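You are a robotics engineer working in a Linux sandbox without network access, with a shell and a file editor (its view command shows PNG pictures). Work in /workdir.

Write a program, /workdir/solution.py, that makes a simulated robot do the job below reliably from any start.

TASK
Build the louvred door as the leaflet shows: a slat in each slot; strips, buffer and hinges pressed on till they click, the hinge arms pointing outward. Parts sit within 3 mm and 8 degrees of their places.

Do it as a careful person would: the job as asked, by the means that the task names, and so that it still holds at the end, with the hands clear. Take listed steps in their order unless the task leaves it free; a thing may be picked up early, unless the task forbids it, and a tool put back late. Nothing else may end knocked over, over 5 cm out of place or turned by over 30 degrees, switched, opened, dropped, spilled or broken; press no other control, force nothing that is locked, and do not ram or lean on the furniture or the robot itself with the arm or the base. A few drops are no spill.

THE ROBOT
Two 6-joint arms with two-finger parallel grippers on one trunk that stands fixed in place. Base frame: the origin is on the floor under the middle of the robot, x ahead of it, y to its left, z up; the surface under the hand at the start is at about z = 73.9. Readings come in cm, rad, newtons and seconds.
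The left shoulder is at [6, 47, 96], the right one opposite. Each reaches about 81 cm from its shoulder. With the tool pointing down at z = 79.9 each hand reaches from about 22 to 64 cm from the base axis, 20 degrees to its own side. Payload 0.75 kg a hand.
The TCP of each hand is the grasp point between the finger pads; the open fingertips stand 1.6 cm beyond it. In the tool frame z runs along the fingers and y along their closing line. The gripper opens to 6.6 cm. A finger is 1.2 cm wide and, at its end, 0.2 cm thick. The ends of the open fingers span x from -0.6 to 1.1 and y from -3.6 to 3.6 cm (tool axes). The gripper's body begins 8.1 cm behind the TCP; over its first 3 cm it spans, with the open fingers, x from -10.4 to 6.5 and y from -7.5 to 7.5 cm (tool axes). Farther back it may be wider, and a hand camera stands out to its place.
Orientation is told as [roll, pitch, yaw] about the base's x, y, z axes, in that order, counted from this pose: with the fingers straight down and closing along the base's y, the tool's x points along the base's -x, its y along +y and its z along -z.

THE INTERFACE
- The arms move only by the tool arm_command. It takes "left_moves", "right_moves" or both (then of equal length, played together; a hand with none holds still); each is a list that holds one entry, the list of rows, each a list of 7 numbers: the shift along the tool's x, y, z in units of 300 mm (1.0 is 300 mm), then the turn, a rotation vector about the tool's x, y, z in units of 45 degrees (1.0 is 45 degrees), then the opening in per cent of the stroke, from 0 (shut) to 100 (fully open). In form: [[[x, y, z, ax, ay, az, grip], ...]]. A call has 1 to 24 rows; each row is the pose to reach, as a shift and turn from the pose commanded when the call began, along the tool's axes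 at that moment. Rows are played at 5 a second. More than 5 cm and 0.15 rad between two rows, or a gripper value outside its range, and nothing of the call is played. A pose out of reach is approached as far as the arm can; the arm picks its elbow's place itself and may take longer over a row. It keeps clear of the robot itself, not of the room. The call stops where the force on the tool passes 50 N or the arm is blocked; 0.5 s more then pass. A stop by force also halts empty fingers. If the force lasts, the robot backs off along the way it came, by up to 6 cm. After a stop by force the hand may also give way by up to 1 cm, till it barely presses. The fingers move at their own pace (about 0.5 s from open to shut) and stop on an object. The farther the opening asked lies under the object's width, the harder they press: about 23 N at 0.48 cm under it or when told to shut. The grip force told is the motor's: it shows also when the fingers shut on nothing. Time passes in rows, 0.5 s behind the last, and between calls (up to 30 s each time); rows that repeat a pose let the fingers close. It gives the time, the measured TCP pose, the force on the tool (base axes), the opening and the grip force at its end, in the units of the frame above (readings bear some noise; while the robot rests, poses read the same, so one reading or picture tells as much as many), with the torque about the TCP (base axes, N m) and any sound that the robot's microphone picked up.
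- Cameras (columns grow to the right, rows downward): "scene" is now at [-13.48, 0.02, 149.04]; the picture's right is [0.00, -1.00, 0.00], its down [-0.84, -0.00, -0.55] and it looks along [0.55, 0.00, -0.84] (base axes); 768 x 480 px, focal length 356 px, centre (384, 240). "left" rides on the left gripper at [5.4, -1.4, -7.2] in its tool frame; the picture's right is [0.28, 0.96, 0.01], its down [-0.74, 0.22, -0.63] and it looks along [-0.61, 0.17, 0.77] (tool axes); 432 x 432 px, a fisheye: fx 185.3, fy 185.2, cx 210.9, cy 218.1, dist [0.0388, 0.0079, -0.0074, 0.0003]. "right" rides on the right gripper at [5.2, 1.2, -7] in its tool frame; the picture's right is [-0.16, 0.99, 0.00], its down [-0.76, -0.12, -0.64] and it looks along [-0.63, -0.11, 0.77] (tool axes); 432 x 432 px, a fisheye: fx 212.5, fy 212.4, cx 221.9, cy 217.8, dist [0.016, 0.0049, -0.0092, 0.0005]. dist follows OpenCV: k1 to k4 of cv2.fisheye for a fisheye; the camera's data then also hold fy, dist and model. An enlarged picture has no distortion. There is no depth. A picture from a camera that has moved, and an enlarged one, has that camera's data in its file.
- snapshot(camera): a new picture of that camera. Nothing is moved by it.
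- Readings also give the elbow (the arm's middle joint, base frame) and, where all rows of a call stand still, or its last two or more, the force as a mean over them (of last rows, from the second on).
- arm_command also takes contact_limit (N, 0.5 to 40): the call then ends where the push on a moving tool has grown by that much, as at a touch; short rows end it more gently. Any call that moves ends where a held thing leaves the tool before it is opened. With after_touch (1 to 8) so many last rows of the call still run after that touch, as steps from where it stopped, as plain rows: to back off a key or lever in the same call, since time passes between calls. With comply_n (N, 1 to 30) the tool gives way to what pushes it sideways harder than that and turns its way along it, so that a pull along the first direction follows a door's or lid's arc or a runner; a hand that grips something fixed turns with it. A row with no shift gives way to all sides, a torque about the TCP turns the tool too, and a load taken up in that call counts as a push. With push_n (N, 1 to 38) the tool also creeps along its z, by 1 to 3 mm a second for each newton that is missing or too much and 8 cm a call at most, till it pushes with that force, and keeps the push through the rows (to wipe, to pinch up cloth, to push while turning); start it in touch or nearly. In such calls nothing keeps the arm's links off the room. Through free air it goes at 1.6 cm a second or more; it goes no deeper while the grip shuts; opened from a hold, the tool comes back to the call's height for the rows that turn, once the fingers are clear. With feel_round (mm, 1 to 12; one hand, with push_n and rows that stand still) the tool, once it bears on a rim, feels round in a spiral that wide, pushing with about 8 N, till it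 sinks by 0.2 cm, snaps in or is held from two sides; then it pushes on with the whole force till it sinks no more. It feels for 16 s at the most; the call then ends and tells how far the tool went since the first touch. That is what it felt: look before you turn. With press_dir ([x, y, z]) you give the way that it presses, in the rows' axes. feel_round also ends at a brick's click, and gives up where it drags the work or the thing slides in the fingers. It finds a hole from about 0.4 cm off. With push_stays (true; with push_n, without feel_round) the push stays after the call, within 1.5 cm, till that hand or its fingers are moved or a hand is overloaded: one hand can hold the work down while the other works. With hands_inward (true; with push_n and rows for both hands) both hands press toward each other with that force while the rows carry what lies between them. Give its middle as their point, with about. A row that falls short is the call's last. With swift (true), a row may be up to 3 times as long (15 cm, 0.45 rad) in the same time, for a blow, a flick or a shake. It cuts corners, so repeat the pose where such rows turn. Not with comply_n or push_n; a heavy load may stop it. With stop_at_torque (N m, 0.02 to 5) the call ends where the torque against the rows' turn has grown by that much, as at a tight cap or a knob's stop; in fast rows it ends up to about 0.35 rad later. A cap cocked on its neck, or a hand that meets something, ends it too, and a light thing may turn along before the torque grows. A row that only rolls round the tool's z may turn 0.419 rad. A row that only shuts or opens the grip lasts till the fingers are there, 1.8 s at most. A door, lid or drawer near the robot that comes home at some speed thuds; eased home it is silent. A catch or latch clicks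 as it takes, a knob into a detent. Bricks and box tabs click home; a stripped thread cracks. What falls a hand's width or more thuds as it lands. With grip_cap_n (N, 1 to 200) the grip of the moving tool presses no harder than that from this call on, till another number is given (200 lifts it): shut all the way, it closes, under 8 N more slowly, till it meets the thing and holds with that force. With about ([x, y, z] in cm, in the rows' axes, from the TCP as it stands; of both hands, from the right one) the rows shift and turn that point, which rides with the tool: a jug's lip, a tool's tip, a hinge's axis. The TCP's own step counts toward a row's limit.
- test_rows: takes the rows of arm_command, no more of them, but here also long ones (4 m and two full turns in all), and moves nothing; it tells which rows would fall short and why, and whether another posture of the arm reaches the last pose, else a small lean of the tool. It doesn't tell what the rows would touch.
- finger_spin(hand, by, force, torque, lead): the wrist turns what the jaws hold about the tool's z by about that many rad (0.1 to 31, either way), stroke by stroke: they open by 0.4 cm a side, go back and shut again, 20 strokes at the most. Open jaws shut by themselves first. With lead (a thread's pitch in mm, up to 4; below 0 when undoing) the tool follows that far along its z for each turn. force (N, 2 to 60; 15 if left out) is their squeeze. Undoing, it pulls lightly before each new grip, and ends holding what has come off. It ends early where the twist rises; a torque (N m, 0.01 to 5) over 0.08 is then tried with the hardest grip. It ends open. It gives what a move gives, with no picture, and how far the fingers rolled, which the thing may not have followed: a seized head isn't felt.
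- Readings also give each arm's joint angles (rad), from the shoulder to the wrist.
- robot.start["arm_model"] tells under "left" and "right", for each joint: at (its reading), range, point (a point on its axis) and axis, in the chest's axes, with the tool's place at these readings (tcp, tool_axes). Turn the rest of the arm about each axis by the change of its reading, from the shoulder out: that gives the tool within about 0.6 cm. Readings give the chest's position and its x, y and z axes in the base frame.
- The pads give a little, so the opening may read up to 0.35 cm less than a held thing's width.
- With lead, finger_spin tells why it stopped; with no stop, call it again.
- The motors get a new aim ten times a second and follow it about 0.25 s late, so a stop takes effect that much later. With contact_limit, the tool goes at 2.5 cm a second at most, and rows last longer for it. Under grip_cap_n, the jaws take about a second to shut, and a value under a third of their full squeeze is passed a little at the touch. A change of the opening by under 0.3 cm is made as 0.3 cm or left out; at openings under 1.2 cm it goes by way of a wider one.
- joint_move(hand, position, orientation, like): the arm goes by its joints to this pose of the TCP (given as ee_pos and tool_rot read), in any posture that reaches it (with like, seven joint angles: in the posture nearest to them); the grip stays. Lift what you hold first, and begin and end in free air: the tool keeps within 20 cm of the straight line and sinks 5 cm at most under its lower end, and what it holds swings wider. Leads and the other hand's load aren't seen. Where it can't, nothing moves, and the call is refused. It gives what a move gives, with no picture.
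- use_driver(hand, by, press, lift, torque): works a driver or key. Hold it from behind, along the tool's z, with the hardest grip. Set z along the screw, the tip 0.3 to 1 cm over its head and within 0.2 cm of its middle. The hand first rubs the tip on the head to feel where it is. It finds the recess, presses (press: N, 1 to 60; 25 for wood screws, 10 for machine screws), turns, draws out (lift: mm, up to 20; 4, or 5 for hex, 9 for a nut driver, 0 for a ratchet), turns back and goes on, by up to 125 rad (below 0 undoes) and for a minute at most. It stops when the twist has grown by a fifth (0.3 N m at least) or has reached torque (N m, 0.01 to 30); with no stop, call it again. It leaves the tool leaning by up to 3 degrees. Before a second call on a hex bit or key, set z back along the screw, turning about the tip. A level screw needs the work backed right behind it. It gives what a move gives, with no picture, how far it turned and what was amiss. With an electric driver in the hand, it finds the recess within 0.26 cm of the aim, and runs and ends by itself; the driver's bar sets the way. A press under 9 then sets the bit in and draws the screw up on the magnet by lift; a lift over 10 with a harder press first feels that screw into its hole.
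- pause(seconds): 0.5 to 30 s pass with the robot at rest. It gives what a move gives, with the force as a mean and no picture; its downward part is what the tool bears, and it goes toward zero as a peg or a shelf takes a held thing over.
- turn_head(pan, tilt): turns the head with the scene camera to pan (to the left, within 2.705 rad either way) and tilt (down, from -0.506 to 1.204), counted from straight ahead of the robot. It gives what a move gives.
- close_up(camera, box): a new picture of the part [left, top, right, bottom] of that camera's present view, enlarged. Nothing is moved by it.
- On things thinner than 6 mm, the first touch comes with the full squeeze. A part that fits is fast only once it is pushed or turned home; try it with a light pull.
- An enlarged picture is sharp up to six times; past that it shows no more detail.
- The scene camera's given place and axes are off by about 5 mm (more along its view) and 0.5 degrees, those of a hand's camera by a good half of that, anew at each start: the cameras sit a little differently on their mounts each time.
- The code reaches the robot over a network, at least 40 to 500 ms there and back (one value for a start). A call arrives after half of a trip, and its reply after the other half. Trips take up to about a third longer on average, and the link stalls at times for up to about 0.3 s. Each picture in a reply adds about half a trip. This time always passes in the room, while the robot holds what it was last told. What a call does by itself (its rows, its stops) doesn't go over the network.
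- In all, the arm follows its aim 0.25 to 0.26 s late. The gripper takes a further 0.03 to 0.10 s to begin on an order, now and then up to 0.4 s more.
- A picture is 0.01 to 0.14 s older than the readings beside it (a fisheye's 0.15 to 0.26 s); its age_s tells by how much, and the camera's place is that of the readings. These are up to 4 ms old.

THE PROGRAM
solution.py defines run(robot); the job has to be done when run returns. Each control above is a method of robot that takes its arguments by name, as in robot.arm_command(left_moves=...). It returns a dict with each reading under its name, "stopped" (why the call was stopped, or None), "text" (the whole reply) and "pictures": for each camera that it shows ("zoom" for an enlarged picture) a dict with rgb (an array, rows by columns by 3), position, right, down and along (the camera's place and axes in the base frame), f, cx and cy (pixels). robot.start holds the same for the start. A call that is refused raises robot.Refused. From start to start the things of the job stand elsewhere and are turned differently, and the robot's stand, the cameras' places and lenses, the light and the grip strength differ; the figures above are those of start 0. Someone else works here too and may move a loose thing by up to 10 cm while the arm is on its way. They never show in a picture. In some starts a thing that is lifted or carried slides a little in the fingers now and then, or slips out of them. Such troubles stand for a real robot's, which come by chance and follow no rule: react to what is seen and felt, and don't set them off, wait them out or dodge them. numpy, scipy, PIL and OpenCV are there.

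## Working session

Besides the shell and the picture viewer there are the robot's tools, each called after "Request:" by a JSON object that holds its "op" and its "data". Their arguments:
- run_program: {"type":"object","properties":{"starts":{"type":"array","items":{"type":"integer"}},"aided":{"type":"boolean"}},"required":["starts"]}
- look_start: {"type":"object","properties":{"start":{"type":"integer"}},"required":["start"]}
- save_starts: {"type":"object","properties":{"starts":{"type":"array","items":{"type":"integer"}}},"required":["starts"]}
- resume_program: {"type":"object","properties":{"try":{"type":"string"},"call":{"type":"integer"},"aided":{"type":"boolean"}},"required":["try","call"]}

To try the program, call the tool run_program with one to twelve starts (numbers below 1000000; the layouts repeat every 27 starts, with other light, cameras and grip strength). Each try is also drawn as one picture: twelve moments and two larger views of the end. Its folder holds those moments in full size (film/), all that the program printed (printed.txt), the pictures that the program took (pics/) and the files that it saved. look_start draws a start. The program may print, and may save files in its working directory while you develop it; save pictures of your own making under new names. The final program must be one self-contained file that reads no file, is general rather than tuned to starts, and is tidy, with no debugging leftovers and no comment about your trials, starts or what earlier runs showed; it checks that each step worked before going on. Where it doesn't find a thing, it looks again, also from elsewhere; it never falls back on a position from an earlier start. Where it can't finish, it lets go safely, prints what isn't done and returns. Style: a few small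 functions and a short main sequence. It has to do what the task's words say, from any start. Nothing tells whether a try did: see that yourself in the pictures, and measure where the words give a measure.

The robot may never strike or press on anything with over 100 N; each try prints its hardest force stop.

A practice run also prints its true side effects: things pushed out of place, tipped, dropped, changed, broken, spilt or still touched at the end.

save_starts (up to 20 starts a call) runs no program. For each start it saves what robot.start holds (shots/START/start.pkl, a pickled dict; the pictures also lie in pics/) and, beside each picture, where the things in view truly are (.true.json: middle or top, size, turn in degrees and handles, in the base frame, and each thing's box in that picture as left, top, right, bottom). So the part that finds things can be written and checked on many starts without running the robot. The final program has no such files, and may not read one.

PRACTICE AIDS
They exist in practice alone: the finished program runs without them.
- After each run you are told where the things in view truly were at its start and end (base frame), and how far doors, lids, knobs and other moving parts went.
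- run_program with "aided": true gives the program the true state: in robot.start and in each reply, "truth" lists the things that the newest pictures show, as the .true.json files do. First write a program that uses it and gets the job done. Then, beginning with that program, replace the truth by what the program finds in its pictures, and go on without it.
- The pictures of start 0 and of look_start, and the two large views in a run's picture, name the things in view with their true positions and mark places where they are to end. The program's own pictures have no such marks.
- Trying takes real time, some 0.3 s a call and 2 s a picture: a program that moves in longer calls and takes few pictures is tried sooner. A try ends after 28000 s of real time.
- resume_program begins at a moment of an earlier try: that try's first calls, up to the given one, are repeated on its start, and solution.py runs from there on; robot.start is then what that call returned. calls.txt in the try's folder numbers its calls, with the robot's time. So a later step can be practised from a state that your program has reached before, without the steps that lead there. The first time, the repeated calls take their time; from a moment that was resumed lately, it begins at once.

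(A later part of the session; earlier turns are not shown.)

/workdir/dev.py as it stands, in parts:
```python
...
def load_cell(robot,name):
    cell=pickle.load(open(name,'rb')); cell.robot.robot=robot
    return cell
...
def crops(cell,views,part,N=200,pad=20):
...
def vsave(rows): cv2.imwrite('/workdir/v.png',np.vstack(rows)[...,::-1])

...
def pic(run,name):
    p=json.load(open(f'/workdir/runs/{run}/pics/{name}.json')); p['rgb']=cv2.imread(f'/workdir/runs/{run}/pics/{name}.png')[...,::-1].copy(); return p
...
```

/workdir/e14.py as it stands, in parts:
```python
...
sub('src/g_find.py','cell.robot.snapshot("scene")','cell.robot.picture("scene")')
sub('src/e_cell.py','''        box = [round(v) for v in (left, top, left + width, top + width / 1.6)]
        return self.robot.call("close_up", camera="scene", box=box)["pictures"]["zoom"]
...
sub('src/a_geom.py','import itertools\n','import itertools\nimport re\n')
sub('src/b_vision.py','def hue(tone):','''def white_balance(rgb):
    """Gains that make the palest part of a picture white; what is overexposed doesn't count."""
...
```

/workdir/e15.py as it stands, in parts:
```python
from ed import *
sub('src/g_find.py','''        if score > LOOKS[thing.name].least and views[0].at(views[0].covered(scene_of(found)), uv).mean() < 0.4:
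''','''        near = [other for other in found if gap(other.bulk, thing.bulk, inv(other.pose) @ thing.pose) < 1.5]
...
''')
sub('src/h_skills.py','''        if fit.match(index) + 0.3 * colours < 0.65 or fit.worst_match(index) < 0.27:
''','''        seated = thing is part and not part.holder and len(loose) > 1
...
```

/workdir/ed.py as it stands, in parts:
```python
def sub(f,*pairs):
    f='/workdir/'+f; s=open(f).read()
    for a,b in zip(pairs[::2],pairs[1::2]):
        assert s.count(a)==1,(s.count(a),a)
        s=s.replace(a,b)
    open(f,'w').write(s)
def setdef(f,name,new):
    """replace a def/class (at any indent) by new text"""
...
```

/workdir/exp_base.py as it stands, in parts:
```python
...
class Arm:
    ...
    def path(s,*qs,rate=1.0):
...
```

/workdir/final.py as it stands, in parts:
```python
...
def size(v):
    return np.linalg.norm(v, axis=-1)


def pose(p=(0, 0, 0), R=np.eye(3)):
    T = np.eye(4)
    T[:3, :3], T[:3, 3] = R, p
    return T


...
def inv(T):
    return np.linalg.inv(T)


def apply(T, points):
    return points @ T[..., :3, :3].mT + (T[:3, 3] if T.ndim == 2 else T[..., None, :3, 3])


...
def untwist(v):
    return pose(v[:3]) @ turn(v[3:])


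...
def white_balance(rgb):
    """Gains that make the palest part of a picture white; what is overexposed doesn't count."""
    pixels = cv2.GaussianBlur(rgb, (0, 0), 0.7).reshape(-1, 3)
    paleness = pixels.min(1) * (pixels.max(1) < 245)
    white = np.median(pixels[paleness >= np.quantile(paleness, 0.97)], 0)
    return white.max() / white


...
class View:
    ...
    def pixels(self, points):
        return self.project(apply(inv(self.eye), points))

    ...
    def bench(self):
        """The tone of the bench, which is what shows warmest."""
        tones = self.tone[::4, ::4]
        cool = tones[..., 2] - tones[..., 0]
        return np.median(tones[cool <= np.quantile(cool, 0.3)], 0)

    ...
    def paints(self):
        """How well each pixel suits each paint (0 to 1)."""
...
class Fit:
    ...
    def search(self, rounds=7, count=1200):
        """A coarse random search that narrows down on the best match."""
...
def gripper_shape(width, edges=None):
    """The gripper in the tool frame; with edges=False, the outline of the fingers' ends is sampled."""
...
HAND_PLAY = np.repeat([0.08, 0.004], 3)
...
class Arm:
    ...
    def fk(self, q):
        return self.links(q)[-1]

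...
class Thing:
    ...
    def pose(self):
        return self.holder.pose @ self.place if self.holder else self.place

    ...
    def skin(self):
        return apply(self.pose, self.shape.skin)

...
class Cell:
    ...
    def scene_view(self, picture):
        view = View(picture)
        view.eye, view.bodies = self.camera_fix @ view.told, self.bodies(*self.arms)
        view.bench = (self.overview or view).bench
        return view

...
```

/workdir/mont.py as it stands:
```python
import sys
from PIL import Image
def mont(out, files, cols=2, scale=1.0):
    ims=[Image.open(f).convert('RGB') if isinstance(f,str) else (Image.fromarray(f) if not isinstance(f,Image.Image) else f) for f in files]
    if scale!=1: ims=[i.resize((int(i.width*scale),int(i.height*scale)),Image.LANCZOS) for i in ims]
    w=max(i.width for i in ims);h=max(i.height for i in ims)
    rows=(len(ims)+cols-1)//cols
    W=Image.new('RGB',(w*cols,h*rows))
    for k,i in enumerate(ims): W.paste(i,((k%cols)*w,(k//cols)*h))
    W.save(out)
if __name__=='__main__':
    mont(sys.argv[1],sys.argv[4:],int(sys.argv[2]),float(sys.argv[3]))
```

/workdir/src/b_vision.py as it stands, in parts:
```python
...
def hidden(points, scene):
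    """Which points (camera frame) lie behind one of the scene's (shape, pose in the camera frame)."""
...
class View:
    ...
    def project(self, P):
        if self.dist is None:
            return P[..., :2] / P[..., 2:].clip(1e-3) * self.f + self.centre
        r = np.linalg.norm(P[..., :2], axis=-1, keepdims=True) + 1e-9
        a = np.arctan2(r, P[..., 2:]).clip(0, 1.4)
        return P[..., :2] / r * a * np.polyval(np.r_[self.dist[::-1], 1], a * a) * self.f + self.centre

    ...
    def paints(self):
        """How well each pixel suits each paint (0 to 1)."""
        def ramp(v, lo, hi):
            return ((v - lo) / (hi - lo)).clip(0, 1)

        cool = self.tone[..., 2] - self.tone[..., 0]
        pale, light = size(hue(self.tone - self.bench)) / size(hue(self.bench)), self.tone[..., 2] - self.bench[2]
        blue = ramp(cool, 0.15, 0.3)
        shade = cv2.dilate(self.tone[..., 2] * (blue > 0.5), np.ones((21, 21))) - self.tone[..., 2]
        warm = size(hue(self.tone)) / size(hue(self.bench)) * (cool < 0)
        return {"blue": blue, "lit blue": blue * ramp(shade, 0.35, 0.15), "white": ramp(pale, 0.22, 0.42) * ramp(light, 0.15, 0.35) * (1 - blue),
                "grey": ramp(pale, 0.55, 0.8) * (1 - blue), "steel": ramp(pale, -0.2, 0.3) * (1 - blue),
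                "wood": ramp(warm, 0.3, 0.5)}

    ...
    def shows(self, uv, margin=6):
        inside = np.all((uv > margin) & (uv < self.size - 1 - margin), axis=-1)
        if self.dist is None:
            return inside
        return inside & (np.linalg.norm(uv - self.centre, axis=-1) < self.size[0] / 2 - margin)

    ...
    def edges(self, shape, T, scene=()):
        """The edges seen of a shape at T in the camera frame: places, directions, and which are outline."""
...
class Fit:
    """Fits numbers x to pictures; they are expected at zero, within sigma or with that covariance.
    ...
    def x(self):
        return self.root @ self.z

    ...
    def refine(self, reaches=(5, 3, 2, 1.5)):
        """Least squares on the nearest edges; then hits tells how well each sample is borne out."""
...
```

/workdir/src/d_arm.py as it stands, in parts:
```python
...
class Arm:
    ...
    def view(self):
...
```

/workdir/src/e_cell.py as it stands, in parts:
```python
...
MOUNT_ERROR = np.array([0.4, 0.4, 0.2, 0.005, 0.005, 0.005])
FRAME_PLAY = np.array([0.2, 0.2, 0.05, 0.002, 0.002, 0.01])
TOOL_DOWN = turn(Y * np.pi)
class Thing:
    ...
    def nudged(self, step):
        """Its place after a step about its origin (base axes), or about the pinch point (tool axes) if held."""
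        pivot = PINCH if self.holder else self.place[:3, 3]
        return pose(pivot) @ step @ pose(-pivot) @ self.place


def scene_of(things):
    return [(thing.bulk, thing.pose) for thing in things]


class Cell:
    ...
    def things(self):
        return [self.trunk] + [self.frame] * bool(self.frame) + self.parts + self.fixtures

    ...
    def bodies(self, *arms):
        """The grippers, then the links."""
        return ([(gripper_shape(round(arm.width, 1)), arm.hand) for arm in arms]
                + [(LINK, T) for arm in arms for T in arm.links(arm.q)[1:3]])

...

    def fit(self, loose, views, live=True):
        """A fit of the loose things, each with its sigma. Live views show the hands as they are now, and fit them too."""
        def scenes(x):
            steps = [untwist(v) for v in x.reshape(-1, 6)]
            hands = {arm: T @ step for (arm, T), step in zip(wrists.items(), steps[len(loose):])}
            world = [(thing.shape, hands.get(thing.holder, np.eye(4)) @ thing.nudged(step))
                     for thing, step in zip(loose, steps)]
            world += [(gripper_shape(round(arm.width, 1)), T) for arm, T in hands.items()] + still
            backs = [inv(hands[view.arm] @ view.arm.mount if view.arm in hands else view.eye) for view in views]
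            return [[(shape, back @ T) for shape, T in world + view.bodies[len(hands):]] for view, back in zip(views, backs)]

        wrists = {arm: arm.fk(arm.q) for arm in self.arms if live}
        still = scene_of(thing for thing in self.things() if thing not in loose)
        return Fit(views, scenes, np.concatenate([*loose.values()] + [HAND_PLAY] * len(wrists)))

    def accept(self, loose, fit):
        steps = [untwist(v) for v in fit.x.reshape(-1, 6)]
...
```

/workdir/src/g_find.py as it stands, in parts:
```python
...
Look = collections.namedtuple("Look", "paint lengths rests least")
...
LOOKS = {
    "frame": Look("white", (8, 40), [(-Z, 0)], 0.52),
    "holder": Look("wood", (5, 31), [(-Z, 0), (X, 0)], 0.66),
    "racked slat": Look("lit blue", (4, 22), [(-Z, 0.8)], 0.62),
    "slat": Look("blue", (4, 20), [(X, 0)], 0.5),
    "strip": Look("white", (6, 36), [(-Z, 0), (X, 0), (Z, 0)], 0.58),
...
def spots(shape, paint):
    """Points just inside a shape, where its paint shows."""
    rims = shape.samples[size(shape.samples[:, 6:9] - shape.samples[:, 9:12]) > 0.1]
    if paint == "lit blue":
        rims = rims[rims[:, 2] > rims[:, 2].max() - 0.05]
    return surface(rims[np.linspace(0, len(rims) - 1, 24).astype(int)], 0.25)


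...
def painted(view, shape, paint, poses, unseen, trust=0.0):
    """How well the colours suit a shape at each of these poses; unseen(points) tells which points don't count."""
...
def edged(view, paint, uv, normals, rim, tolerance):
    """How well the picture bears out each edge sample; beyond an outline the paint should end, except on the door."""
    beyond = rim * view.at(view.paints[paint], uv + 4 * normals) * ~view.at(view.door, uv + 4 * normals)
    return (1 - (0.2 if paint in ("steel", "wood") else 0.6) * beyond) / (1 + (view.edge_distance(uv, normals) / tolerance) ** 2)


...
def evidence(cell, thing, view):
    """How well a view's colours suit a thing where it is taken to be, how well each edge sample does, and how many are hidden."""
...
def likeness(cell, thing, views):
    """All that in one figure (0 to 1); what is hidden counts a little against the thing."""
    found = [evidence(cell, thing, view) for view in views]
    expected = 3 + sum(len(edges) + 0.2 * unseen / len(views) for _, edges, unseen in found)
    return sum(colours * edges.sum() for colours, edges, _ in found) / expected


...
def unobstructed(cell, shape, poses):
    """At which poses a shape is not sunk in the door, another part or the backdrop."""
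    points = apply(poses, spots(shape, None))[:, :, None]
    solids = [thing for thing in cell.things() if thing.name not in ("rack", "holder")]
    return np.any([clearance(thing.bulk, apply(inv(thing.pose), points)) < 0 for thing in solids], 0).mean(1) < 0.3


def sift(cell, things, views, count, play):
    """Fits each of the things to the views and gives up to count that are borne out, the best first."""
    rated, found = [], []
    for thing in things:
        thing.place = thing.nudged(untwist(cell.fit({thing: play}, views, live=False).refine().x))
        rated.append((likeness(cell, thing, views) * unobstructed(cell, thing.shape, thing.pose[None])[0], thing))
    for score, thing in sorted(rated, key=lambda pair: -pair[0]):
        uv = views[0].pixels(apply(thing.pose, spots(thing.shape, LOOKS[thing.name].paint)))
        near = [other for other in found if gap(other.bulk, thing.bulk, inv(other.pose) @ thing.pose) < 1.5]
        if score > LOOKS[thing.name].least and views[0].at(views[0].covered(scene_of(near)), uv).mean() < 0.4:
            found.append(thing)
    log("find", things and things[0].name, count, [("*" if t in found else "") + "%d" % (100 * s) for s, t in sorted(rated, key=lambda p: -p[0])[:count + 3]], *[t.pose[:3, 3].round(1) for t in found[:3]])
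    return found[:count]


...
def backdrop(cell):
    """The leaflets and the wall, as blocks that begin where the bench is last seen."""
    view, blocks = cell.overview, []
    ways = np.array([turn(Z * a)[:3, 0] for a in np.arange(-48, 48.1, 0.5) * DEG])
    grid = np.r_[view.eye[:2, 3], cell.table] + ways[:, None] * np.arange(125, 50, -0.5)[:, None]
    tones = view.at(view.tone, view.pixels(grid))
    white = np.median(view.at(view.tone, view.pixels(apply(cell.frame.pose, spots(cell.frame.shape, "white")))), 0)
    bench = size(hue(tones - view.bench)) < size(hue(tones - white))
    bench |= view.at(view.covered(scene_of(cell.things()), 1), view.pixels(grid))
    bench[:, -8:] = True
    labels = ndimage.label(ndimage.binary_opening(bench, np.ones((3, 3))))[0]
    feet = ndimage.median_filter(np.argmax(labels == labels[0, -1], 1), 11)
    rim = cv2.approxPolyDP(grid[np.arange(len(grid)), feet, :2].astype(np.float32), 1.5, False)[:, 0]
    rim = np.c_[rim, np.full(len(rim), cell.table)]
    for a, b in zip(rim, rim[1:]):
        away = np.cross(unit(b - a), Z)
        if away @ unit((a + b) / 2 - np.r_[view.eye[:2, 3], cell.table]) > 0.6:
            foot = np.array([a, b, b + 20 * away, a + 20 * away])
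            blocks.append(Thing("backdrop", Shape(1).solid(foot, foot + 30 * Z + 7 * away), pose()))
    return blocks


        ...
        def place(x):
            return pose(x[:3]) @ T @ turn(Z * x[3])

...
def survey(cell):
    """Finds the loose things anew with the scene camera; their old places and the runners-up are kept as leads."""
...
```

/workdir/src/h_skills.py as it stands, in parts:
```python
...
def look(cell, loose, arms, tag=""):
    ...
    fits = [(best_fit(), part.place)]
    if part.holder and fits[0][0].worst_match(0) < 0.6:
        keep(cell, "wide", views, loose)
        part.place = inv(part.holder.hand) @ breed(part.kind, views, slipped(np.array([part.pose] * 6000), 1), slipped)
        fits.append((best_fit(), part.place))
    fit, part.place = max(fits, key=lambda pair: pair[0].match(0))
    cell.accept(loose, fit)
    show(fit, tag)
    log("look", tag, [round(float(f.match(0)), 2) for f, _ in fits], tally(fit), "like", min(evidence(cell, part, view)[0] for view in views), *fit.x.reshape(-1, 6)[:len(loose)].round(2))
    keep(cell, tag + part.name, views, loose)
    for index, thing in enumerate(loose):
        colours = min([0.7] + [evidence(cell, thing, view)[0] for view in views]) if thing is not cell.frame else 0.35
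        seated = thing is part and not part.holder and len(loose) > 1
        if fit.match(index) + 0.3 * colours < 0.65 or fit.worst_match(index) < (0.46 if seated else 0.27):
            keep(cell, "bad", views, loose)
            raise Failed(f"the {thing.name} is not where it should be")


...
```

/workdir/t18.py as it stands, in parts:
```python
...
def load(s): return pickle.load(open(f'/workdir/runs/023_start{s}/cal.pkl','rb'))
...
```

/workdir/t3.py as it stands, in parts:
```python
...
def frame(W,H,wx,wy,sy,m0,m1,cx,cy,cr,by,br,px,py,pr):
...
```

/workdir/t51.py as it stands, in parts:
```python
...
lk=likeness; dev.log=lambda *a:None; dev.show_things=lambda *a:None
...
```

```bash
cd /workdir && cat src/c_shapes.py | sed -n 1,98p; cat t49.sh t49.py t51.sh t51.py; grep -h "find strip 4" runs/0{28,31,32,33}_*/log.txt | cut -c1-70 | awk '{print $5,$6,$7,$8}' | sort | uniq -c | sort -k2 | head -70 | tr -d "'[,]" | tr '\n' ';' | tr -s ' '
```

```text
# ---------------------------------------------------------------- the kit, at its nominal size

FRAME_HEIGHT = 3.4
SLOT_LEAN = 35 * DEG
SLOT_PITCH = 3.0
FINGER_END = np.array([(-0.17, 0, 1.63), (0.8, 0, 1.63)])
PINCH = np.array([0.32, 0, 1.25])


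def frame_shape():
    """Origin in the middle of the top face; the slots lean toward +x, the hinges go on at +y."""
    s = Shape(0.5)
    s.box((-16.5, 16.5), (-12.3, 12.3), (-FRAME_HEIGHT, 0), creases=(False, False, True))
    s.solids = []
    slots = SLOT_PITCH * np.arange(8)
    for k in (-1, 1):
        s.box((-16.5, 16.5), sorted((7 * k, 12.3 * k)), (-FRAME_HEIGHT, 0))
        s.box(sorted((13.5 * k, 16.5 * k)), (-7, 7), (-FRAME_HEIGHT, 0))
        mouths = [(x + dx, k * y, 0) for x in slots for dx, y in ((-9.97, 7), (-9.97, 8), (-8.86, 8), (-8.86, 7))]
        s.outline([(-13.5, 0, 0), (-13.5, 7 * k, 0), *mouths, (13.5, 7 * k, 0), (13.5, 0, 0)])
        s.outline([(-13.5, 7 * k, -FRAME_HEIGHT), (13.5, 7 * k, -FRAME_HEIGHT)], -k * Y)
        s.outline([(13.5 * k, -7, -FRAME_HEIGHT), (13.5 * k, 7, -FRAME_HEIGHT)], -k * X)
        s.outline(ring(10.5 * k, 10.3, 0, 1.35, closed=True))
        for y in (-7.8, 7.8):
            s.prism(ring(14.3 * k, y, 0, 0.29, 10), ring(14.3 * k, y, 0.8, 0.29, 10), creases=(None, False, None))
    s.outline(ring(0, -10.3, 0, 0.55, 14, closed=True))
    s.dots = np.array([(x, y, 0) for x in (-10, -3.3, 3.3, 10) for y in (-3.5, 3.5)])
    return s


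def slat_shape():
    """Origin in the middle; its length runs along y, its width along z."""
    s = Shape(0.35, 0.14)
    s.box((-0.3, 0.3), (-7.9, 7.9), (-1.6, 1.6), 0.2, creases=(False,) * 3)
    return s


def strip_shape():
    """Origin in the middle of the underside; its length runs along y."""
    s = Shape(0.5, 0.15)
    s.box((-0.8, 0.8), (-15.3, 15.3), (0, 0.5), creases=(False, False, True))
    s.box((-0.72, 0.72), (-12.8, 12.8), (0.35, 1.55), 0.15, creases=(None, False, True))
    for y in (-14.3, 14.3):
        s.dot(0, y, 0.5, 0.35)
    return s


def hinge_shape():
    """Origin under the plate, on the cup's axis; the arm points along +y."""
    s = Shape(0.25)
    s.prism(ring(0, 0, -1.12, 1.28), ring(0, 0, 0, 1.28), creases=(False, False, None))
    s.box((-2.4, 2.4), (-1.18, 1.18), (0, 0.12), creases=(False, None, False))
    s.box((-0.56, 0.56), (-0.62, 0.36), (0.12, 1.57), creases=(None, False, None))
    s.box((-0.78, 0.78), (-0.75, 4.64), (1.57, 2.88), 0.1, creases=(True, True, True))
    for dot in ((0, 1.89, 2.88, 0.345), (0, 3.7, 2.88, 0.345), (-1.8, 0, 0.12, 0.3), (1.8, 0, 0.12, 0.3)):
        s.dot(*dot)
    return s


def buffer_shape():
    """Origin under the body, where the peg begins; the black tip points along +z."""
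    s = Shape(0.15)
    s.prism(ring(0, 0, -0.95, 0.35, 14), ring(0, 0, 0, 0.35, 14), 0.15, (False, False, None))
    s.prism(ring(0, 0, 0.05, 0.75, 24), ring(0, 0, 1.15, 0.75, 24), 0.05, (True, False, True))
    s.prism(ring(0, 0, 1.2, 0.25, 14), ring(0, 0, 1.56, 0.25, 14), 0.25, (None, False, False))
    s.outline(ring(0, 0, 1.21, 0.5, 14, closed=True))
    s.dots = np.array([(0, 0, 1.7)])
    return s


@functools.cache
def gripper_shape(width, edges=None):
    """The gripper in the tool frame; with edges=False, the outline of the fingers' ends is sampled."""
    s = Shape()
    for k in (-1, 1):
        tip, waist, bulge, root = (rectangle(xs, k * (width / 2 + np.array(ys)), z) for xs, ys, z in (
            ((-0.17, 0.8), (0.02, 0.195), 1.63), ((-1.63, 1.63), (0.42, 2.02), -2.5),
            ((-2.6, 3.0), (0.6, 3.0), -4.0), ((-2.8, 3.0), (0.8, 3.0), -7.6)))
        s.step = 0.15
        s.prism(waist, tip, creases=(None, edges, edges))
        s.step = 0.5
        s.solid(waist, bulge)
        s.solid(bulge, root)
    s.box((-4.2, 2.5), (-3.0, 3.0), (-22, -10.2))
    s.step = 0.3
    s.box((-2.6, 2.6), (-8.0, 8.0), (-12.5, -7.6)).box((4.0, 7.0), (-2.8, 2.8), (-11.4, -7.8))
    s.solid(rectangle((-11.0, -5.6), (-2.9, 2.9), -9.5), rectangle((-12.5, -3.6), (-2.9, 2.9), -14.5))
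    s.skin = np.r_[s.skin, rectangle((4.0, 6.8), (-2.7, 2.7), -5.6)]
    return s


FRAME, SLAT, STRIP, HINGE, BUFFER = frame_shape(), slat_shape(), strip_shape(), hinge_shape(), buffer_shape()
HOLDER = Shape(0.5).box((-3.5, 3.5), (-13.5, 13.5), (-0.85, 0.85), creases=(True, False, True))
RACK_BAY = Shape(1).box((-1.7, 1.7), (-6, 6), (-2.4, -1.7)).box((-1.7, 1.7), (-6, -4.6), (-2.4, -0.4)).box((-1.7, 1.7), (4.6, 6), (-2.4, -0.4))
LINK = Shape(1).box((-2.5, 2.5), (-3, 3), (-2, 31))


for i in 0 1; do python t49.py $i "$@" > o_$i.txt 2>&1 & done; wait; cat o_0.txt o_1.txt | sort -k2,2 -k1,1 | paste - -
"""hunt benchmark: t49.py part-of-2 [regex]"""
from dev import *
import dev,re,t48
NEG='30/k1419|30/k1439|34/k1101|34/k1172|42/k0843|42/k0854|42/k0870|42/k0900|27/k0988|30/k0860'
SKIP='34/k0990|34/k11[6-9][013]|27/k0361|30/k1449'
dev.log=lambda *a:None; lk=likeness; n=0
for f,cell,views,name,area,tr in t48.cases():
    if not (tr or re.search(NEG,f)) or re.search(SKIP,f) or (len(sys.argv)>2 and not re.search(sys.argv[2],f+name)): continue
    n+=1
    if n%2!=int(sys.argv[1]): continue
    seat=cell.frame.pose@seats(cell.scale)[len(cell.held_by(cell.frame))][1]
    lead=backed(seat,np.r_[area.mean(0)-seat[:2,3],3]) if size(area.mean(0)-seat[:2,3])<5 else shift(*area.mean(0),90)
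    R=[]; dev.likeness=lambda c,t,v:(R.append((lk(c,t,v)*unobstructed(c,t.shape,t.pose[None])[0],t)),R[-1][0])[1]; t0=time.time()
    found=make_out(cell,cell.kinds[name],views,area,lead,True)
    def ok(t):
        mid=apply(t.pose,(t.shape.skin.min(0)+t.shape.skin.max(0))/2); return any(size(mid-u['centre'])<1.3 for u in tr)
    print(f[5:8]+f[14:-10],name,'true %d false %d'%tuple(100*max([s for s,t in R if ok(t)==k],default=0) for k in (True,False)),'OK' if found and ok(found[0]) else 'WRONG' if found else 'MISS' if tr else 'none','%ds'%(time.time()-t0),flush=True)
    best=max(R,key=lambda p:p[0])[1]; cv2.imwrite(f'hb/h{f[5:8]}{f[14:16]}{f[17:22]}.png',crops(cell,views,best,160)[...,::-1])
for i in 0 1; do python t51.py $i "$@" > o_$i.txt 2>&1 & done; wait; cat o_0.txt o_1.txt | sort | paste - -
"""offline survey under colour casts: t51.py half cast gain [regex]"""
from dev import *
import dev,re
cast,gain=map(float,sys.argv[2:4]); G=gain*np.exp([-cast/2,0,cast/2])
def tint(p): p['rgb']=(p['rgb']*G*white_balance(pic(run,'000_scene')['rgb'])).clip(0,255).astype(np.uint8); return p
runs=[os.path.basename(d) for d in sorted(glob.glob('runs/028_*')+glob.glob('runs/03[12]_*')) if glob.glob(d+'/cell*.pkl') and '032_start32' not in d]
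if len(sys.argv)>4: runs=[r for r in runs if re.search(sys.argv[4],r)]
lk=likeness; dev.log=lambda *a:None; dev.show_things=lambda *a:None
for run in runs[int(sys.argv[1])::2]:
    cell=load_cell(None,min(glob.glob(f'runs/{run}/cell*.pkl'),key=lambda f:int(re.findall(r'cell(\d+)',f)[0])))
    names=sorted((os.path.basename(f)[:-4] for f in glob.glob(f'runs/{run}/pics/*.png')),key=lambda n:int(n.split('_')[0]))
    i=next(i for i,n in enumerate(names) if n.endswith('scene') and np.array_equal(pic(run,n)['rgb'],cell.overview.rgb))
    t=[tint(pic(run,n)) for n in names[i+1:i+7]]; cell.overview=None; cell.overview=cell.scene_view(tint(pic(run,names[i])))
    v=cell.scene_view({**t[0],'rgb':np.vstack([np.hstack([p['rgb'] for p in t[i:i+3]]) for i in (0,3)])})
    old=cell.parts+[f for f in cell.fixtures if f.name=='holder']; cell.parts=[]; cell.fixtures=[]
    R=[]; dev.likeness=lambda c,t,v:(R.append((lk(c,t,v),t)),R[-1][0])[1]; dev.look_over=lambda c:v
    try: survey(cell)
    except Failed as e: print(run,e); continue
    out=[]
    for name in ('racked slat','strip','hinge','buffer','holder'):
        same=lambda a,b:a.name==b.name==name and size(a.skin.mean(0)-b.skin.mean(0))<1.2
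        tr=[max([s for s,t in R if same(t,o)],default=0) for o in old if o.name==name]
        got=sum(any(same(p,o) for p in cell.parts+cell.fixtures) for o in old)
        out.append('%s %d%s'%(name[:3],100*min(tr,default=0),'' if got==len(tr) else ' !%d/%d'%(got,len(tr))))
    print(run[-2:],*out,flush=True)
 1 *59 55 39 35; 1 *59 55 47 46; 1 *61 *59 47 47; 1 *65 *58 48 39; 1 *65 *63 41 39; 1 *66 *62 43 39; 1 *67 *62 42 37; 1 *67 56 44 41; 1 *68 *65 51 42; 1 *69 *59 41 38; 1 *69 *59 41 41; 1 *70 *60 40 38; 1 *70 *60 41 40; 1 *70 *69 40 40; 1 *70 *69 41 40; 1 *70 *69 47 45; 1 *71 *69 42 42; 1 *72 *65 50 45; 1 *72 *66 43 42; 1 *72 *66 43 43; 1 *72 *66 44 42; 1 *73 *71 47 46; 1 *73 *72 *68 63; 1 *73 *72 39 38; 1 *73 *73 57 56; 1 *73 *73 60 58; 1 *74 *73 71 69; 1 *74 *73 72 68; 1 *74 *74 44 43; 1 *74 *74 69 68; 1 *74 72 69 67; 1 *74 73 *72 69; 1 *75 *74 52 52; 1 *76 *65 40 40; 2 *76 *65 43 42; 1 *76 *65 44 43; 1 *76 *66 41 40; 1 *76 *66 42 40; 1 *76 *66 42 41; 1 *76 *66 43 42; 1 *76 *66 43 43; 1 *76 *73 54 52; 1 *77 *65 52 45; 1 *77 *66 39 38; 1 *77 *74 51 45; 1 *77 *75 53 52; 1 *77 45 39 39; 1 *77 45 41 40; 1 *78 *70 49 45; 1 *78 *70 50 50; 1 *78 *70 51 50; 1 *78 *70 52 46; 1 *78 *77 52 46; 1 *78 *77 57 55; 1 *79 *63 44 41; 1 *79 *77 47 47; 1 *80 *69 55 50; 1 *80 *70 50 49; 1 *80 *77 48 47; 1 *80 55 51 43; 1 *80 72 *71 68; 1 *81 *69 55 51; 1 *81 *76 50 49; 1 *81 *77 54 53; 1 *81 *79 55 52; 1 *81 *80 56 53; 1 *81 *81 56 50; 1 *81 *81 63 55; 1 *82 *76 48 46; 1 *82 *77 49 46;
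```

```bash
cd /workdir && cat > t55.py <<'E'
from dev import *
import re
import matplotlib; matplotlib.use('Agg')
E
python t55.py 2>&1 | tail -1
cat > t55.py <<'E'
from dev import *
import re
def pano(run):
    cell=load_cell(None,min(glob.glob(f'runs/{run}/cell*.pkl'),key=lambda f:int(re.findall(r'cell(\d+)',f)[0])))
    G=white_balance(pic(run,'000_scene')['rgb'])
    def tint(p): p['rgb']=(p['rgb']*G).round().clip(0,255).astype(np.uint8); return p
    names=sorted((os.path.basename(f)[:-4] for f in glob.glob(f'runs/{run}/pics/*.png')),key=lambda n:int(n.split('_')[0]))
    i=next(i for i,n in enumerate(names) if n.endswith('scene') and (np.array_equal(pic(run,n)['rgb'],cell.overview.rgb) or np.array_equal(tint(pic(run,n))['rgb'],cell.overview.rgb)))
    t=[tint(pic(run,n)) for n in names[i+1:i+7]]; cell.overview=None; cell.overview=cell.scene_view(tint(pic(run,names[i])))
    return cell,cell.scene_view({**t[0],'rgb':np.vstack([np.hstack([p['rgb'] for p in t[i:i+3]]) for i in (0,3)])})
if __name__=='__main__':
  os.makedirs('pano',exist_ok=True)
  for d in sorted(glob.glob('runs/028_*')+glob.glob('runs/03[123]_*')):
    run=os.path.basename(d)
    try: cell,v=pano(run)
    except Exception as e: print(run,'skip'); continue
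    pickle.dump((cell,v),open(f'pano/{run}.pkl','wb'))
    pale,light=size(hue(v.tone-v.bench))/size(hue(v.bench)),v.tone[...,2]-v.bench[2]
    out=[]
    for p in cell.parts:
        if p.name=='strip':
            uv=v.pixels(apply(p.pose,spots(p.shape,'white'))); w=v.at(v.paints['white'],uv); bad=w<.6
            out.append('%.2f up%.1f'%(w.mean(),p.pose[2,2])+(' pale %.2f..%.2f light %.2f..%.2f'%(*np.quantile(v.at(pale,uv)[bad],[.2,.8]),*np.quantile(v.at(light,uv)[bad],[.2,.8])) if bad.any() else ''))
    print(run[:3]+run[-3:],(np.exp(v.bench)-40).round(),' | '.join(out))
E
python t55.py
```

```text
ModuleNotFoundError: No module named 'matplotlib'
028t28 [188. 142.  89.] 0.97 up1.0 pale 0.94..0.94 light 0.21..0.21 | 0.81 up1.0 pale 0.94..0.96 light 0.16..0.23
028t29 [140. 114.  81.] 0.87 up1.0 pale 0.85..0.87 light 0.19..0.22 | 0.75 up1.0 pale 0.81..0.88 light 0.11..0.21
028t33 [170. 142.  89.] 0.92 up1.0 pale 0.85..0.85 light 0.23..0.26 | 0.71 up1.0 pale 0.80..0.85 light 0.07..0.19
028t35 [168. 117.  84.] 0.95 up1.0 pale 0.85..0.85 light 0.17..0.17 | 0.80 up1.0 pale 0.79..0.79 light 0.14..0.23
028t36 [127. 103.  52.] 1.00 up1.0 | 1.00 up1.0
028t37 [151. 122.  87.] 0.94 up1.0 pale 0.89..0.89 light 0.26..0.26 | 0.79 up1.0 pale 0.88..0.95 light 0.14..0.19
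028t39 [136. 104.  84.] 0.83 up1.0 pale 0.77..0.80 light 0.14..0.24
028t41 [104.  79.  51.] 0.99 up1.0 | 0.87 up1.0 pale 0.81..0.96 light 0.03..0.23
028t44 [99. 84. 53.] 0.96 up1.0 | 0.99 up1.0
028t45 [158. 121.  63.] 0.75 up1.0 pale 0.98..1.00 light -0.03..-0.01 | 0.84 up1.0 pale 0.96..0.97 light -0.10..-0.09
031t27 [142. 100.  76.] 0.92 up1.0 pale 0.68..0.71 light -0.15..-0.04 | 0.85 up1.0 pale 0.81..0.85 light 0.13..0.21
031t30 [154. 121.  75.] 0.86 up1.0 pale 0.98..1.03 light -0.13..-0.12 | 0.83 up1.0 pale 0.98..1.01 light -0.13..-0.11
031t31 [115.  87.  78.] 0.88 up1.0 pale 0.87..0.89 light 0.21..0.22 | 0.86 up1.0 pale 0.87..0.89 light 0.20..0.23
031t32 [167. 127.  86.] 1.00 up1.0 | 0.96 up1.0 pale 0.98..0.98 light 0.23..0.23
031t34 [147. 112.  98.] 0.81 up1.0 pale 0.68..0.72 light 0.10..0.18 | 0.71 up1.0 pale 0.60..0.88 light -0.01..0.20
031t38 [121. 105.  64.] 0.94 up1.0 pale 0.80..0.82 light 0.23..0.24 | 0.93 up1.0 pale 0.74..0.74 light 0.16..0.16
032t32 [167. 127.  87.] 1.00 up1.0 | 0.97 up1.0 pale 1.00..1.00 light 0.26..0.26
032_start40 skip
032t42 [149. 115. 101.] 0.99 up1.0 | 0.97 up1.0 pale 0.83..0.83 light 0.22..0.22
032t43 [183. 143. 101.] 0.97 up1.0 pale 1.00..1.00 light 0.26..0.26 | 0.90 up1.0 pale 0.92..0.96 light 0.16..0.22
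032t46 [134. 100.  81.] 0.84 up1.0 pale 0.83..0.85 light 0.17..0.20 | 0.79 up1.0 pale 0.81..0.87 light -0.02..0.17
033t40 [154. 120. 103.] 0.65 up1.0 pale 0.72..0.85 light -0.12..0.09
033t41 [104.  79.  51.] 1.00 up1.0 | 0.88 up1.0 pale 0.85..0.91 light 0.08..0.16
033t62 [170. 125.  97.] 0.94 up1.0 pale 0.91..0.91 light 0.21..0.21 | 0.87 up1.0 pale 0.91..0.99 light 0.18..0.24
033t67 [133. 111.  87.] 0.66 up1.0 pale 0.62..0.75 light -0.12..0.10
033t84 [129. 102.  84.] 0.82 up1.0 pale 1.06..1.07 light -0.18..-0.17 | 0.85 up1.0 pale 0.97..1.06 light -0.21..-0.03
033t87 [139. 122.  91.] 0.72 up1.0 pale 0.91..1.00 light 0.04..0.14 | 0.63 up1.0 pale 0.81..0.95 light -0.18..-0.00
033t91 [147. 115.  99.] 0.74 up1.0 pale 0.72..0.75 light 0.01..0.07 | 0.79 up1.0 pale 0.71..0.72 light 0.15..0.18
033t93 [136. 109.  83.] 0.86 up1.0 pale 0.81..0.87 light 0.15..0.24 | 0.81 up1.0 pale 0.73..0.77 light 0.18..0.21
033t96 [147. 114.  99.] 0.81 up1.0 pale 0.77..0.79 light 0.14..0.19 | 0.75 up1.0 pale 0.76..0.82 light 0.07..0.11
033t98 [153. 130.  92.] 0.95 up1.0 pale 0.78..0.78 light 0.23..0.23 | 0.90 up1.0 pale 0.84..0.87 light 0.23..0.25
```

```bash
cd /workdir && cat ed.py && grep -n '"white"' src/*.py | cut -c1-140 && cat > e16.py <<'E'
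from ed import *
sub('src/b_vision.py','''        return {"blue": blue, "lit blue": blue * ramp(shade, 0.35, 0.15), "white": ramp(pale, 0.22, 0.42) * ramp(light, 0.15, 0.35) * (1 - blue),
                "grey": ramp(pale, 0.55, 0.8) * (1 - blue), "steel": ramp(pale, -0.2, 0.3) * (1 - blue),
                "wood": ramp(warm, 0.3, 0.5)}''','''        cream = ramp(pale, 0.22, 0.42) * ramp(light, 0.15, 0.35) * (1 - blue)
        return {"blue": blue, "lit blue": blue * ramp(shade, 0.35, 0.15), "wood": ramp(warm, 0.3, 0.5),
                "cream": cream, "white": np.maximum(cream, ramp(pale, 0.4, 0.65) * ramp(light, -0.45, -0.15) * (1 - blue)),
                "grey": ramp(pale, 0.55, 0.8) * (1 - blue), "steel": ramp(pale, -0.2, 0.3) * (1 - blue)}''')
sub('src/g_find.py','"frame": Look("white"','"frame": Look("cream"','spots(cell.frame.shape, "white")','spots(cell.frame.shape, "cream")')
setdef('src/e_cell.py','fit','''    def fit(self, loose, views, live=True):
        """A fit of the loose things, each with its sigma, and of the hands: as they are now if live, else one for each view."""
        def scenes(x):
            steps = [untwist(v) for v in x.reshape(-1, 6)]
            moved = {key: T @ step for (key, T), step in zip({**wrists, **eyes}.items(), steps[len(loose):])}
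            world = [(thing.shape, moved.get(thing.holder, np.eye(4)) @ thing.nudged(step))
                     for thing, step in zip(loose, steps)]
            world += [(gripper_shape(round(arm.width, 1)), moved[arm]) for arm in wrists] + still
            backs = [inv(moved[view.arm] @ view.arm.mount if view.arm in wrists else moved.get(view, view.eye)) for view in views]
            return [[(shape, back @ T) for shape, T in world + view.bodies[len(wrists):]] for view, back in zip(views, backs)]

        wrists = {arm: arm.fk(arm.q) for arm in self.arms if live}
        eyes = {view: view.eye for view in views if view.arm and not live}
        still = scene_of(thing for thing in self.things() if thing not in loose)
        return Fit(views, scenes, np.concatenate([*loose.values()] + [HAND_PLAY] * len(wrists) + [EYE_PLAY] * len(eyes)))
''')
sub('src/e_cell.py','FRAME_PLAY = ','EYE_PLAY = np.repeat([0.08, 0.007], 3)\nFRAME_PLAY = ')
setdef('src/g_find.py','evidence','''def evidence(fit, paint):
    """For each view of a fit: how well the colours suit its first thing, how well each edge sample does, and how many are hidden."""
    for view, ((shape, T), *others) in zip(fit.views, fit.scenes(fit.x)):
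        P, along, rim = view.edges(shape, T)
        seen = ~hidden(apply(T, P), others)
        colours = painted(view, shape, paint, (view.eye @ T)[None], lambda P: hidden(P, others) | ~view.shows(view.project(P)), 0.6)
        yield colours[0], edged(view, paint, *view.place(T, P[seen], along[seen]), rim[seen], 2.0), np.sum(~seen)
''')
setdef('src/g_find.py','likeness','''def likeness(fit, paint):
    """All that in one figure (0 to 1); what is hidden counts a little against the thing."""
    found = list(evidence(fit, paint))
    expected = 3 + sum(len(edges) + 0.2 * unseen / len(found) for _, edges, unseen in found)
    return sum(colours * edges.sum() for colours, edges, _ in found) / expected
''')
sub('src/g_find.py','''        thing.place = thing.nudged(untwist(cell.fit({thing: play}, views, live=False).refine().x))
        rated.append((likeness(cell, thing, views) * unobstructed(cell, thing.shape, thing.pose[None])[0], thing))
''','''        fit = cell.fit({thing: play}, views, live=False).refine()
        thing.place = thing.nudged(untwist(fit.x[:6]))
        rated.append((likeness(fit, LOOKS[thing.name].paint) * unobstructed(cell, thing.shape, thing.pose[None])[0], thing))
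    trace_rated(rated)
''')
sub('src/h_skills.py','''"like", min(evidence(cell, part, view)[0] for view in views)''','''"like", min(c for c, _, _ in evidence(fit, LOOKS[part.name].paint))''',
'''colours = min([0.7] + [evidence(cell, thing, view)[0] for view in views]) if thing is not cell.frame else 0.35''',
'''colours = min([0.7] + [found[0] for found in evidence(fit, LOOKS[part.name].paint)]) if thing is not cell.frame else 0.35''')
E
python e16.py; cat build.py; cat >> dev.py <<'E'
RATED=[]
def trace_rated(rated): RATED.extend(rated); del RATED[:-400]
E
```

```text
def sub(f,*pairs):
    f='/workdir/'+f; s=open(f).read()
    for a,b in zip(pairs[::2],pairs[1::2]):
        assert s.count(a)==1,(s.count(a),a)
        s=s.replace(a,b)
    open(f,'w').write(s)
def setdef(f,name,new):
    """replace a def/class (at any indent) by new text"""
    import re
    f='/workdir/'+f; L=open(f).read().split('\n')
    i=[k for k,l in enumerate(L) if re.match(r'\s*(def|class) '+name+r'[\(:]',l)]; assert len(i)==1,(name,i); i=i[0]
    ind=len(L[i])-len(L[i].lstrip()); j=i+1
    while j<len(L) and (not L[j].strip() or len(L[j])-len(L[j].lstrip())>ind): j+=1
    while not L[j-1].strip(): j-=1
    if not new:
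        while j<len(L)-1 and not L[j].strip(): j+=1
    L[i:j]=new.strip('\n').split('\n') if new else []
    open(f,'w').write('\n'.join(L))
src/b_vision.py:192:        return {"blue": blue, "lit blue": blue * ramp(shade, 0.35, 0.15), "white": ramp(pale, 0.22, 0.42) * ramp(light, 
src/g_find.py:8:    "frame": Look("white", (8, 40), [(-Z, 0)], 0.52),
src/g_find.py:12:    "strip": Look("white", (6, 36), [(-Z, 0), (X, 0), (Z, 0)], 0.58),
src/g_find.py:210:    white = np.median(view.at(view.tone, view.pixels(apply(cell.frame.pose, spots(cell.frame.shape, "white")))), 0)
"""src/*.py -> final.py without the development calls"""
import glob,re,sys
s='\n\n\n'.join(open(f).read().strip('\n') for f in sorted(glob.glob('/workdir/src/*.py')))+'\n'
s='\n'.join(l for l in s.split('\n') if not re.match(r'\s*(log|show|show_things|trace|keep|failed|checkpoint)\(',l))
s=s.replace(', tag="")',')').replace(', tag)',')')
s=re.sub(r', "(pick|lifted|meet|taken|hover|in|seated)"\)',')',s)
compile(s,'final','exec'); open('/workdir/final.py','w').write(s); print(s.count('\n'),'lines')
import symtable,builtins
top=symtable.symtable(s,'f','exec'); known={x.get_name() for x in top.get_symbols() if x.is_assigned() or x.is_imported()}; used=set()
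def walk(t):
    for x in t.get_symbols():
        if x.is_global() and x.is_referenced(): used.add(x.get_name())
    for c in t.get_children(): walk(c)
walk(top); print('undefined',used-known-set(dir(builtins)),'unused',known-used)
```

```bash
cd /workdir && sed -i 's/show_things|trace|keep/show_things|trace\\w*|keep/' build.py && python build.py && python - <<'E'
from ed import *
sub('t49.py',"R=[]; dev.likeness=lambda c,t,v:(R.append((lk(c,t,v)*unobstructed(c,t.shape,t.pose[None])[0],t)),R[-1][0])[1]; t0","R=RATED; R.clear(); t0")
E
cat > t56.py <<'E'
"""offline survey on pano/*.pkl: least true score and best false score of each kind: t56.py half [regex]"""
from dev import *
import dev,re
runs=[f for f in sorted(glob.glob('pano/*.pkl')) if len(sys.argv)<3 or re.search(sys.argv[2],f)]
dev.log=lambda *a:None; dev.show_things=lambda *a:None
for f in runs[int(sys.argv[1])::2]:
    cell,v=pickle.load(open(f,'rb')); v.bench=cell.overview.bench
    old=cell.parts+[f for f in cell.fixtures if f.name=='holder']; cell.parts=[]; cell.fixtures=[]
    R=RATED; R.clear(); dev.look_over=lambda c:v
    try: survey(cell)
    except Failed as e: print(f,e); continue
    out=[]
    for name in ('strip','hinge','buffer'):
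        same=lambda a,b,d=1.2:a.name==b.name==name and size(a.skin.mean(0)-b.skin.mean(0))<d
        new=[p for p in cell.parts if p.name==name]
        tr=[max([s for s,t in R if same(t,o)],default=0) for o in new]
        fl=max([s for s,t in R if t.name==name and not any(same(t,o,3.5) for o in new)],default=0)
        got=sum(any(same(p,o) for p in new) for o in old); n=sum(o.name==name for o in old)
        out.append('%s %s/%d%s'%(name[0],','.join('%d'%(100*t) for t in tr),100*fl,'' if got==n else ' !%d/%d'%(got,n)))
    print(f[5:8]+f[-6:-4],*out,flush=True)
E
sed 's/t51/t56/' t51.sh > t56.sh; time sh t56.sh
```

```text
1912 lines
undefined set() unused {'run'}
02828 s 84,82/49 h 73,60/42 b 44/26	02829 s 85,73/42 h 72,56/30 b 44/24
02833 s 90,82/42 h 76,63/32 b 77/21	02835 s 85,83/54 h 72,53/45 b 63/25
02836 s 85,85/45 h 70,61/36 b 75/31	02837 s 83,76/53 h 63,63/29 b /30 !0/1
02839 s 81,68/45 h 68,64/33 b 68/18	02841 s 81,74/59 h 72,70/50 b 46/28
02844 s 81,81/59 h 76,63/35 b /27	02845 s 76,66/64 !1/2 h 70,69/39 b 62/27
03127 s 74/59 !1/2 h 74,71/43 b 76/42	03130 s 75,74/73 !1/2 h 77,70/39 b 72/30
03131 s 89,83/48 h 78,65/38 b 36/18	03132 s 84,82/51 h 69,68/44 b 36/25
03134 s 88,80/56 h 65,64/36 b 61/31	03138 s 81,81/45 h 77,73/36 b 65/24
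03232 s 84,82/46 h 68,66/33 b 35/20	03242 s 80,75/43 h 78,65/34 b 67/28
03243 s 84,83/49 h 65,63/33 b 35/31 !0/1	03246 s 84,84/50 h 75,72/44 b 72/25
03340 s 84,82/50 h 67,63/34 b 73/25	03341 s 80,78/63 h 73,73/50 b 60/44
03362 s 88,81/46 h 78,60/35 b 58/20	03367 s 79,66/45 h 72,61/34 b 76/33
03384 s 76,74/71 h 72,67/44 b 65/28	03387 s 87,84/43 h 77,64/30 b 83/30
03391 s 83,78/44 h 72,65/36 b 33/24	03393 s 78,76/42 h 76,67/33 b 71/26
03396 s 82,82/41 h 80,63/33 b 75/24	03398 s 82,72/61 h 76,64/35 b /31
real	2m3.944s
user	4m1.098s
sys	0m2.972s
```

```bash
cd /workdir && cat > t57.py <<'E'
from dev import *
import dev,re
dev.log=lambda *a:None; dev.show_things=lambda *a:None
name=sys.argv[1]; rows=[]
for f in [f for f in sorted(glob.glob('pano/*.pkl')) if re.search(sys.argv[2],f)]:
    cell,v=pickle.load(open(f,'rb')); v.bench=cell.overview.bench
    old=[p for p in cell.parts if p.name==name]; cell.parts=[]; cell.fixtures=[]; RATED.clear(); dev.look_over=lambda c:v
    survey(cell); new=[p for p in cell.parts if p.name==name]
    print(f,[(p.pose[:3,3].round(1),p.pose[2,2].round(1)) for p in old]); print('   ',[(int(100*s),t in new,t.pose[:3,3].round(1).tolist(),float(t.pose[2,2].round(1))) for s,t in sorted(RATED,key=lambda p:-p[0]) if t.name==name][:6])
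    cell.parts=[]
    rows.append(np.hstack([crops(cell,[v],p,N=260)[:,:520] for p in (new*2)[:2]]))
vsave(rows)
E
python t57.py strip '028_start45|031_start27|031_start30|033_start84'; for s in 18 0 3; do python - <<E
import json,glob
print([(t['centre'],t['yaw'],t['tilt']) for t in json.load(open(glob.glob('/workdir/shots/$s/pics/*scene.true.json')[0]))['things'] if t['name']=='cover strip'])
E
done
```

```text
pano/028_start45.pkl [(array([ 31.6, -33.9,  72.9]), np.float64(1.0)), (array([ 35.3, -40.8,  72.9]), np.float64(1.0))]
    [(76, True, [35.3, -40.8, 72.9], 1.0), (67, True, [30.3, -33.5, 74.5], -1.0), (66, False, [27.4, -33.0, 74.5], -1.0), (64, False, [24.5, -32.5, 74.5], -1.0), (62, False, [32.4, -40.2, 74.6], -1.0), (61, False, [29.2, -39.7, 74.5], -1.0)]
pano/031_start27.pkl [(array([ 60.9, -25.4,  74. ]), np.float64(1.0)), (array([ 39.7, -25.7,  74. ]), np.float64(1.0))]
    [(74, True, [39.7, -25.7, 74.0], 1.0), (59, False, [32.1, -25.0, 75.6], -1.0), (55, False, [36.2, -25.3, 75.6], -1.0), (54, False, [29.5, -24.8, 75.6], -1.0), (52, False, [24.3, -24.5, 75.6], -1.0), (52, False, [42.0, -25.7, 75.6], -1.0)]
pano/031_start30.pkl [(array([ 32.5, -27.3,  74.8]), np.float64(1.0)), (array([ 32.6, -19.9,  74.8]), np.float64(1.0))]
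    [(74, True, [32.5, -27.3, 74.8], 1.0), (73, True, [27.3, -18.8, 76.3], -1.0), (73, False, [30.1, -19.3, 76.3], -1.0), (72, False, [32.6, -19.9, 74.8], 1.0), (70, False, [24.5, -18.3, 76.3], -1.0), (70, False, [30.1, -26.3, 76.3], -1.0)]
pano/033_start84.pkl [(array([ 32.7, -19.8,  74.8]), np.float64(1.0)), (array([ 32.7, -27.3,  74.8]), np.float64(1.0))]
    [(78, True, [31.9, -19.6, 76.3], -1.0), (77, True, [31.9, -26.9, 76.3], -1.0), (72, False, [29.0, -19.0, 76.3], -1.0), (71, False, [26.5, -18.6, 76.3], -1.0), (70, False, [26.7, -24.9, 76.3], -1.0), (68, False, [29.4, -25.9, 76.3], -1.0)]
[([31.5, -34.1, 73.9], -10.0, 0), ([35.2, -41.1, 73.9], -9.0, 0)]
[([39.6, -25.6, 74.7], -4.0, 0), ([60.8, -25.3, 74.7], -90.0, 0)]
[([32.3, -19.9, 75.7], -10.0, 0), ([32.1, -27.4, 75.7], -21.0, 0)]
```

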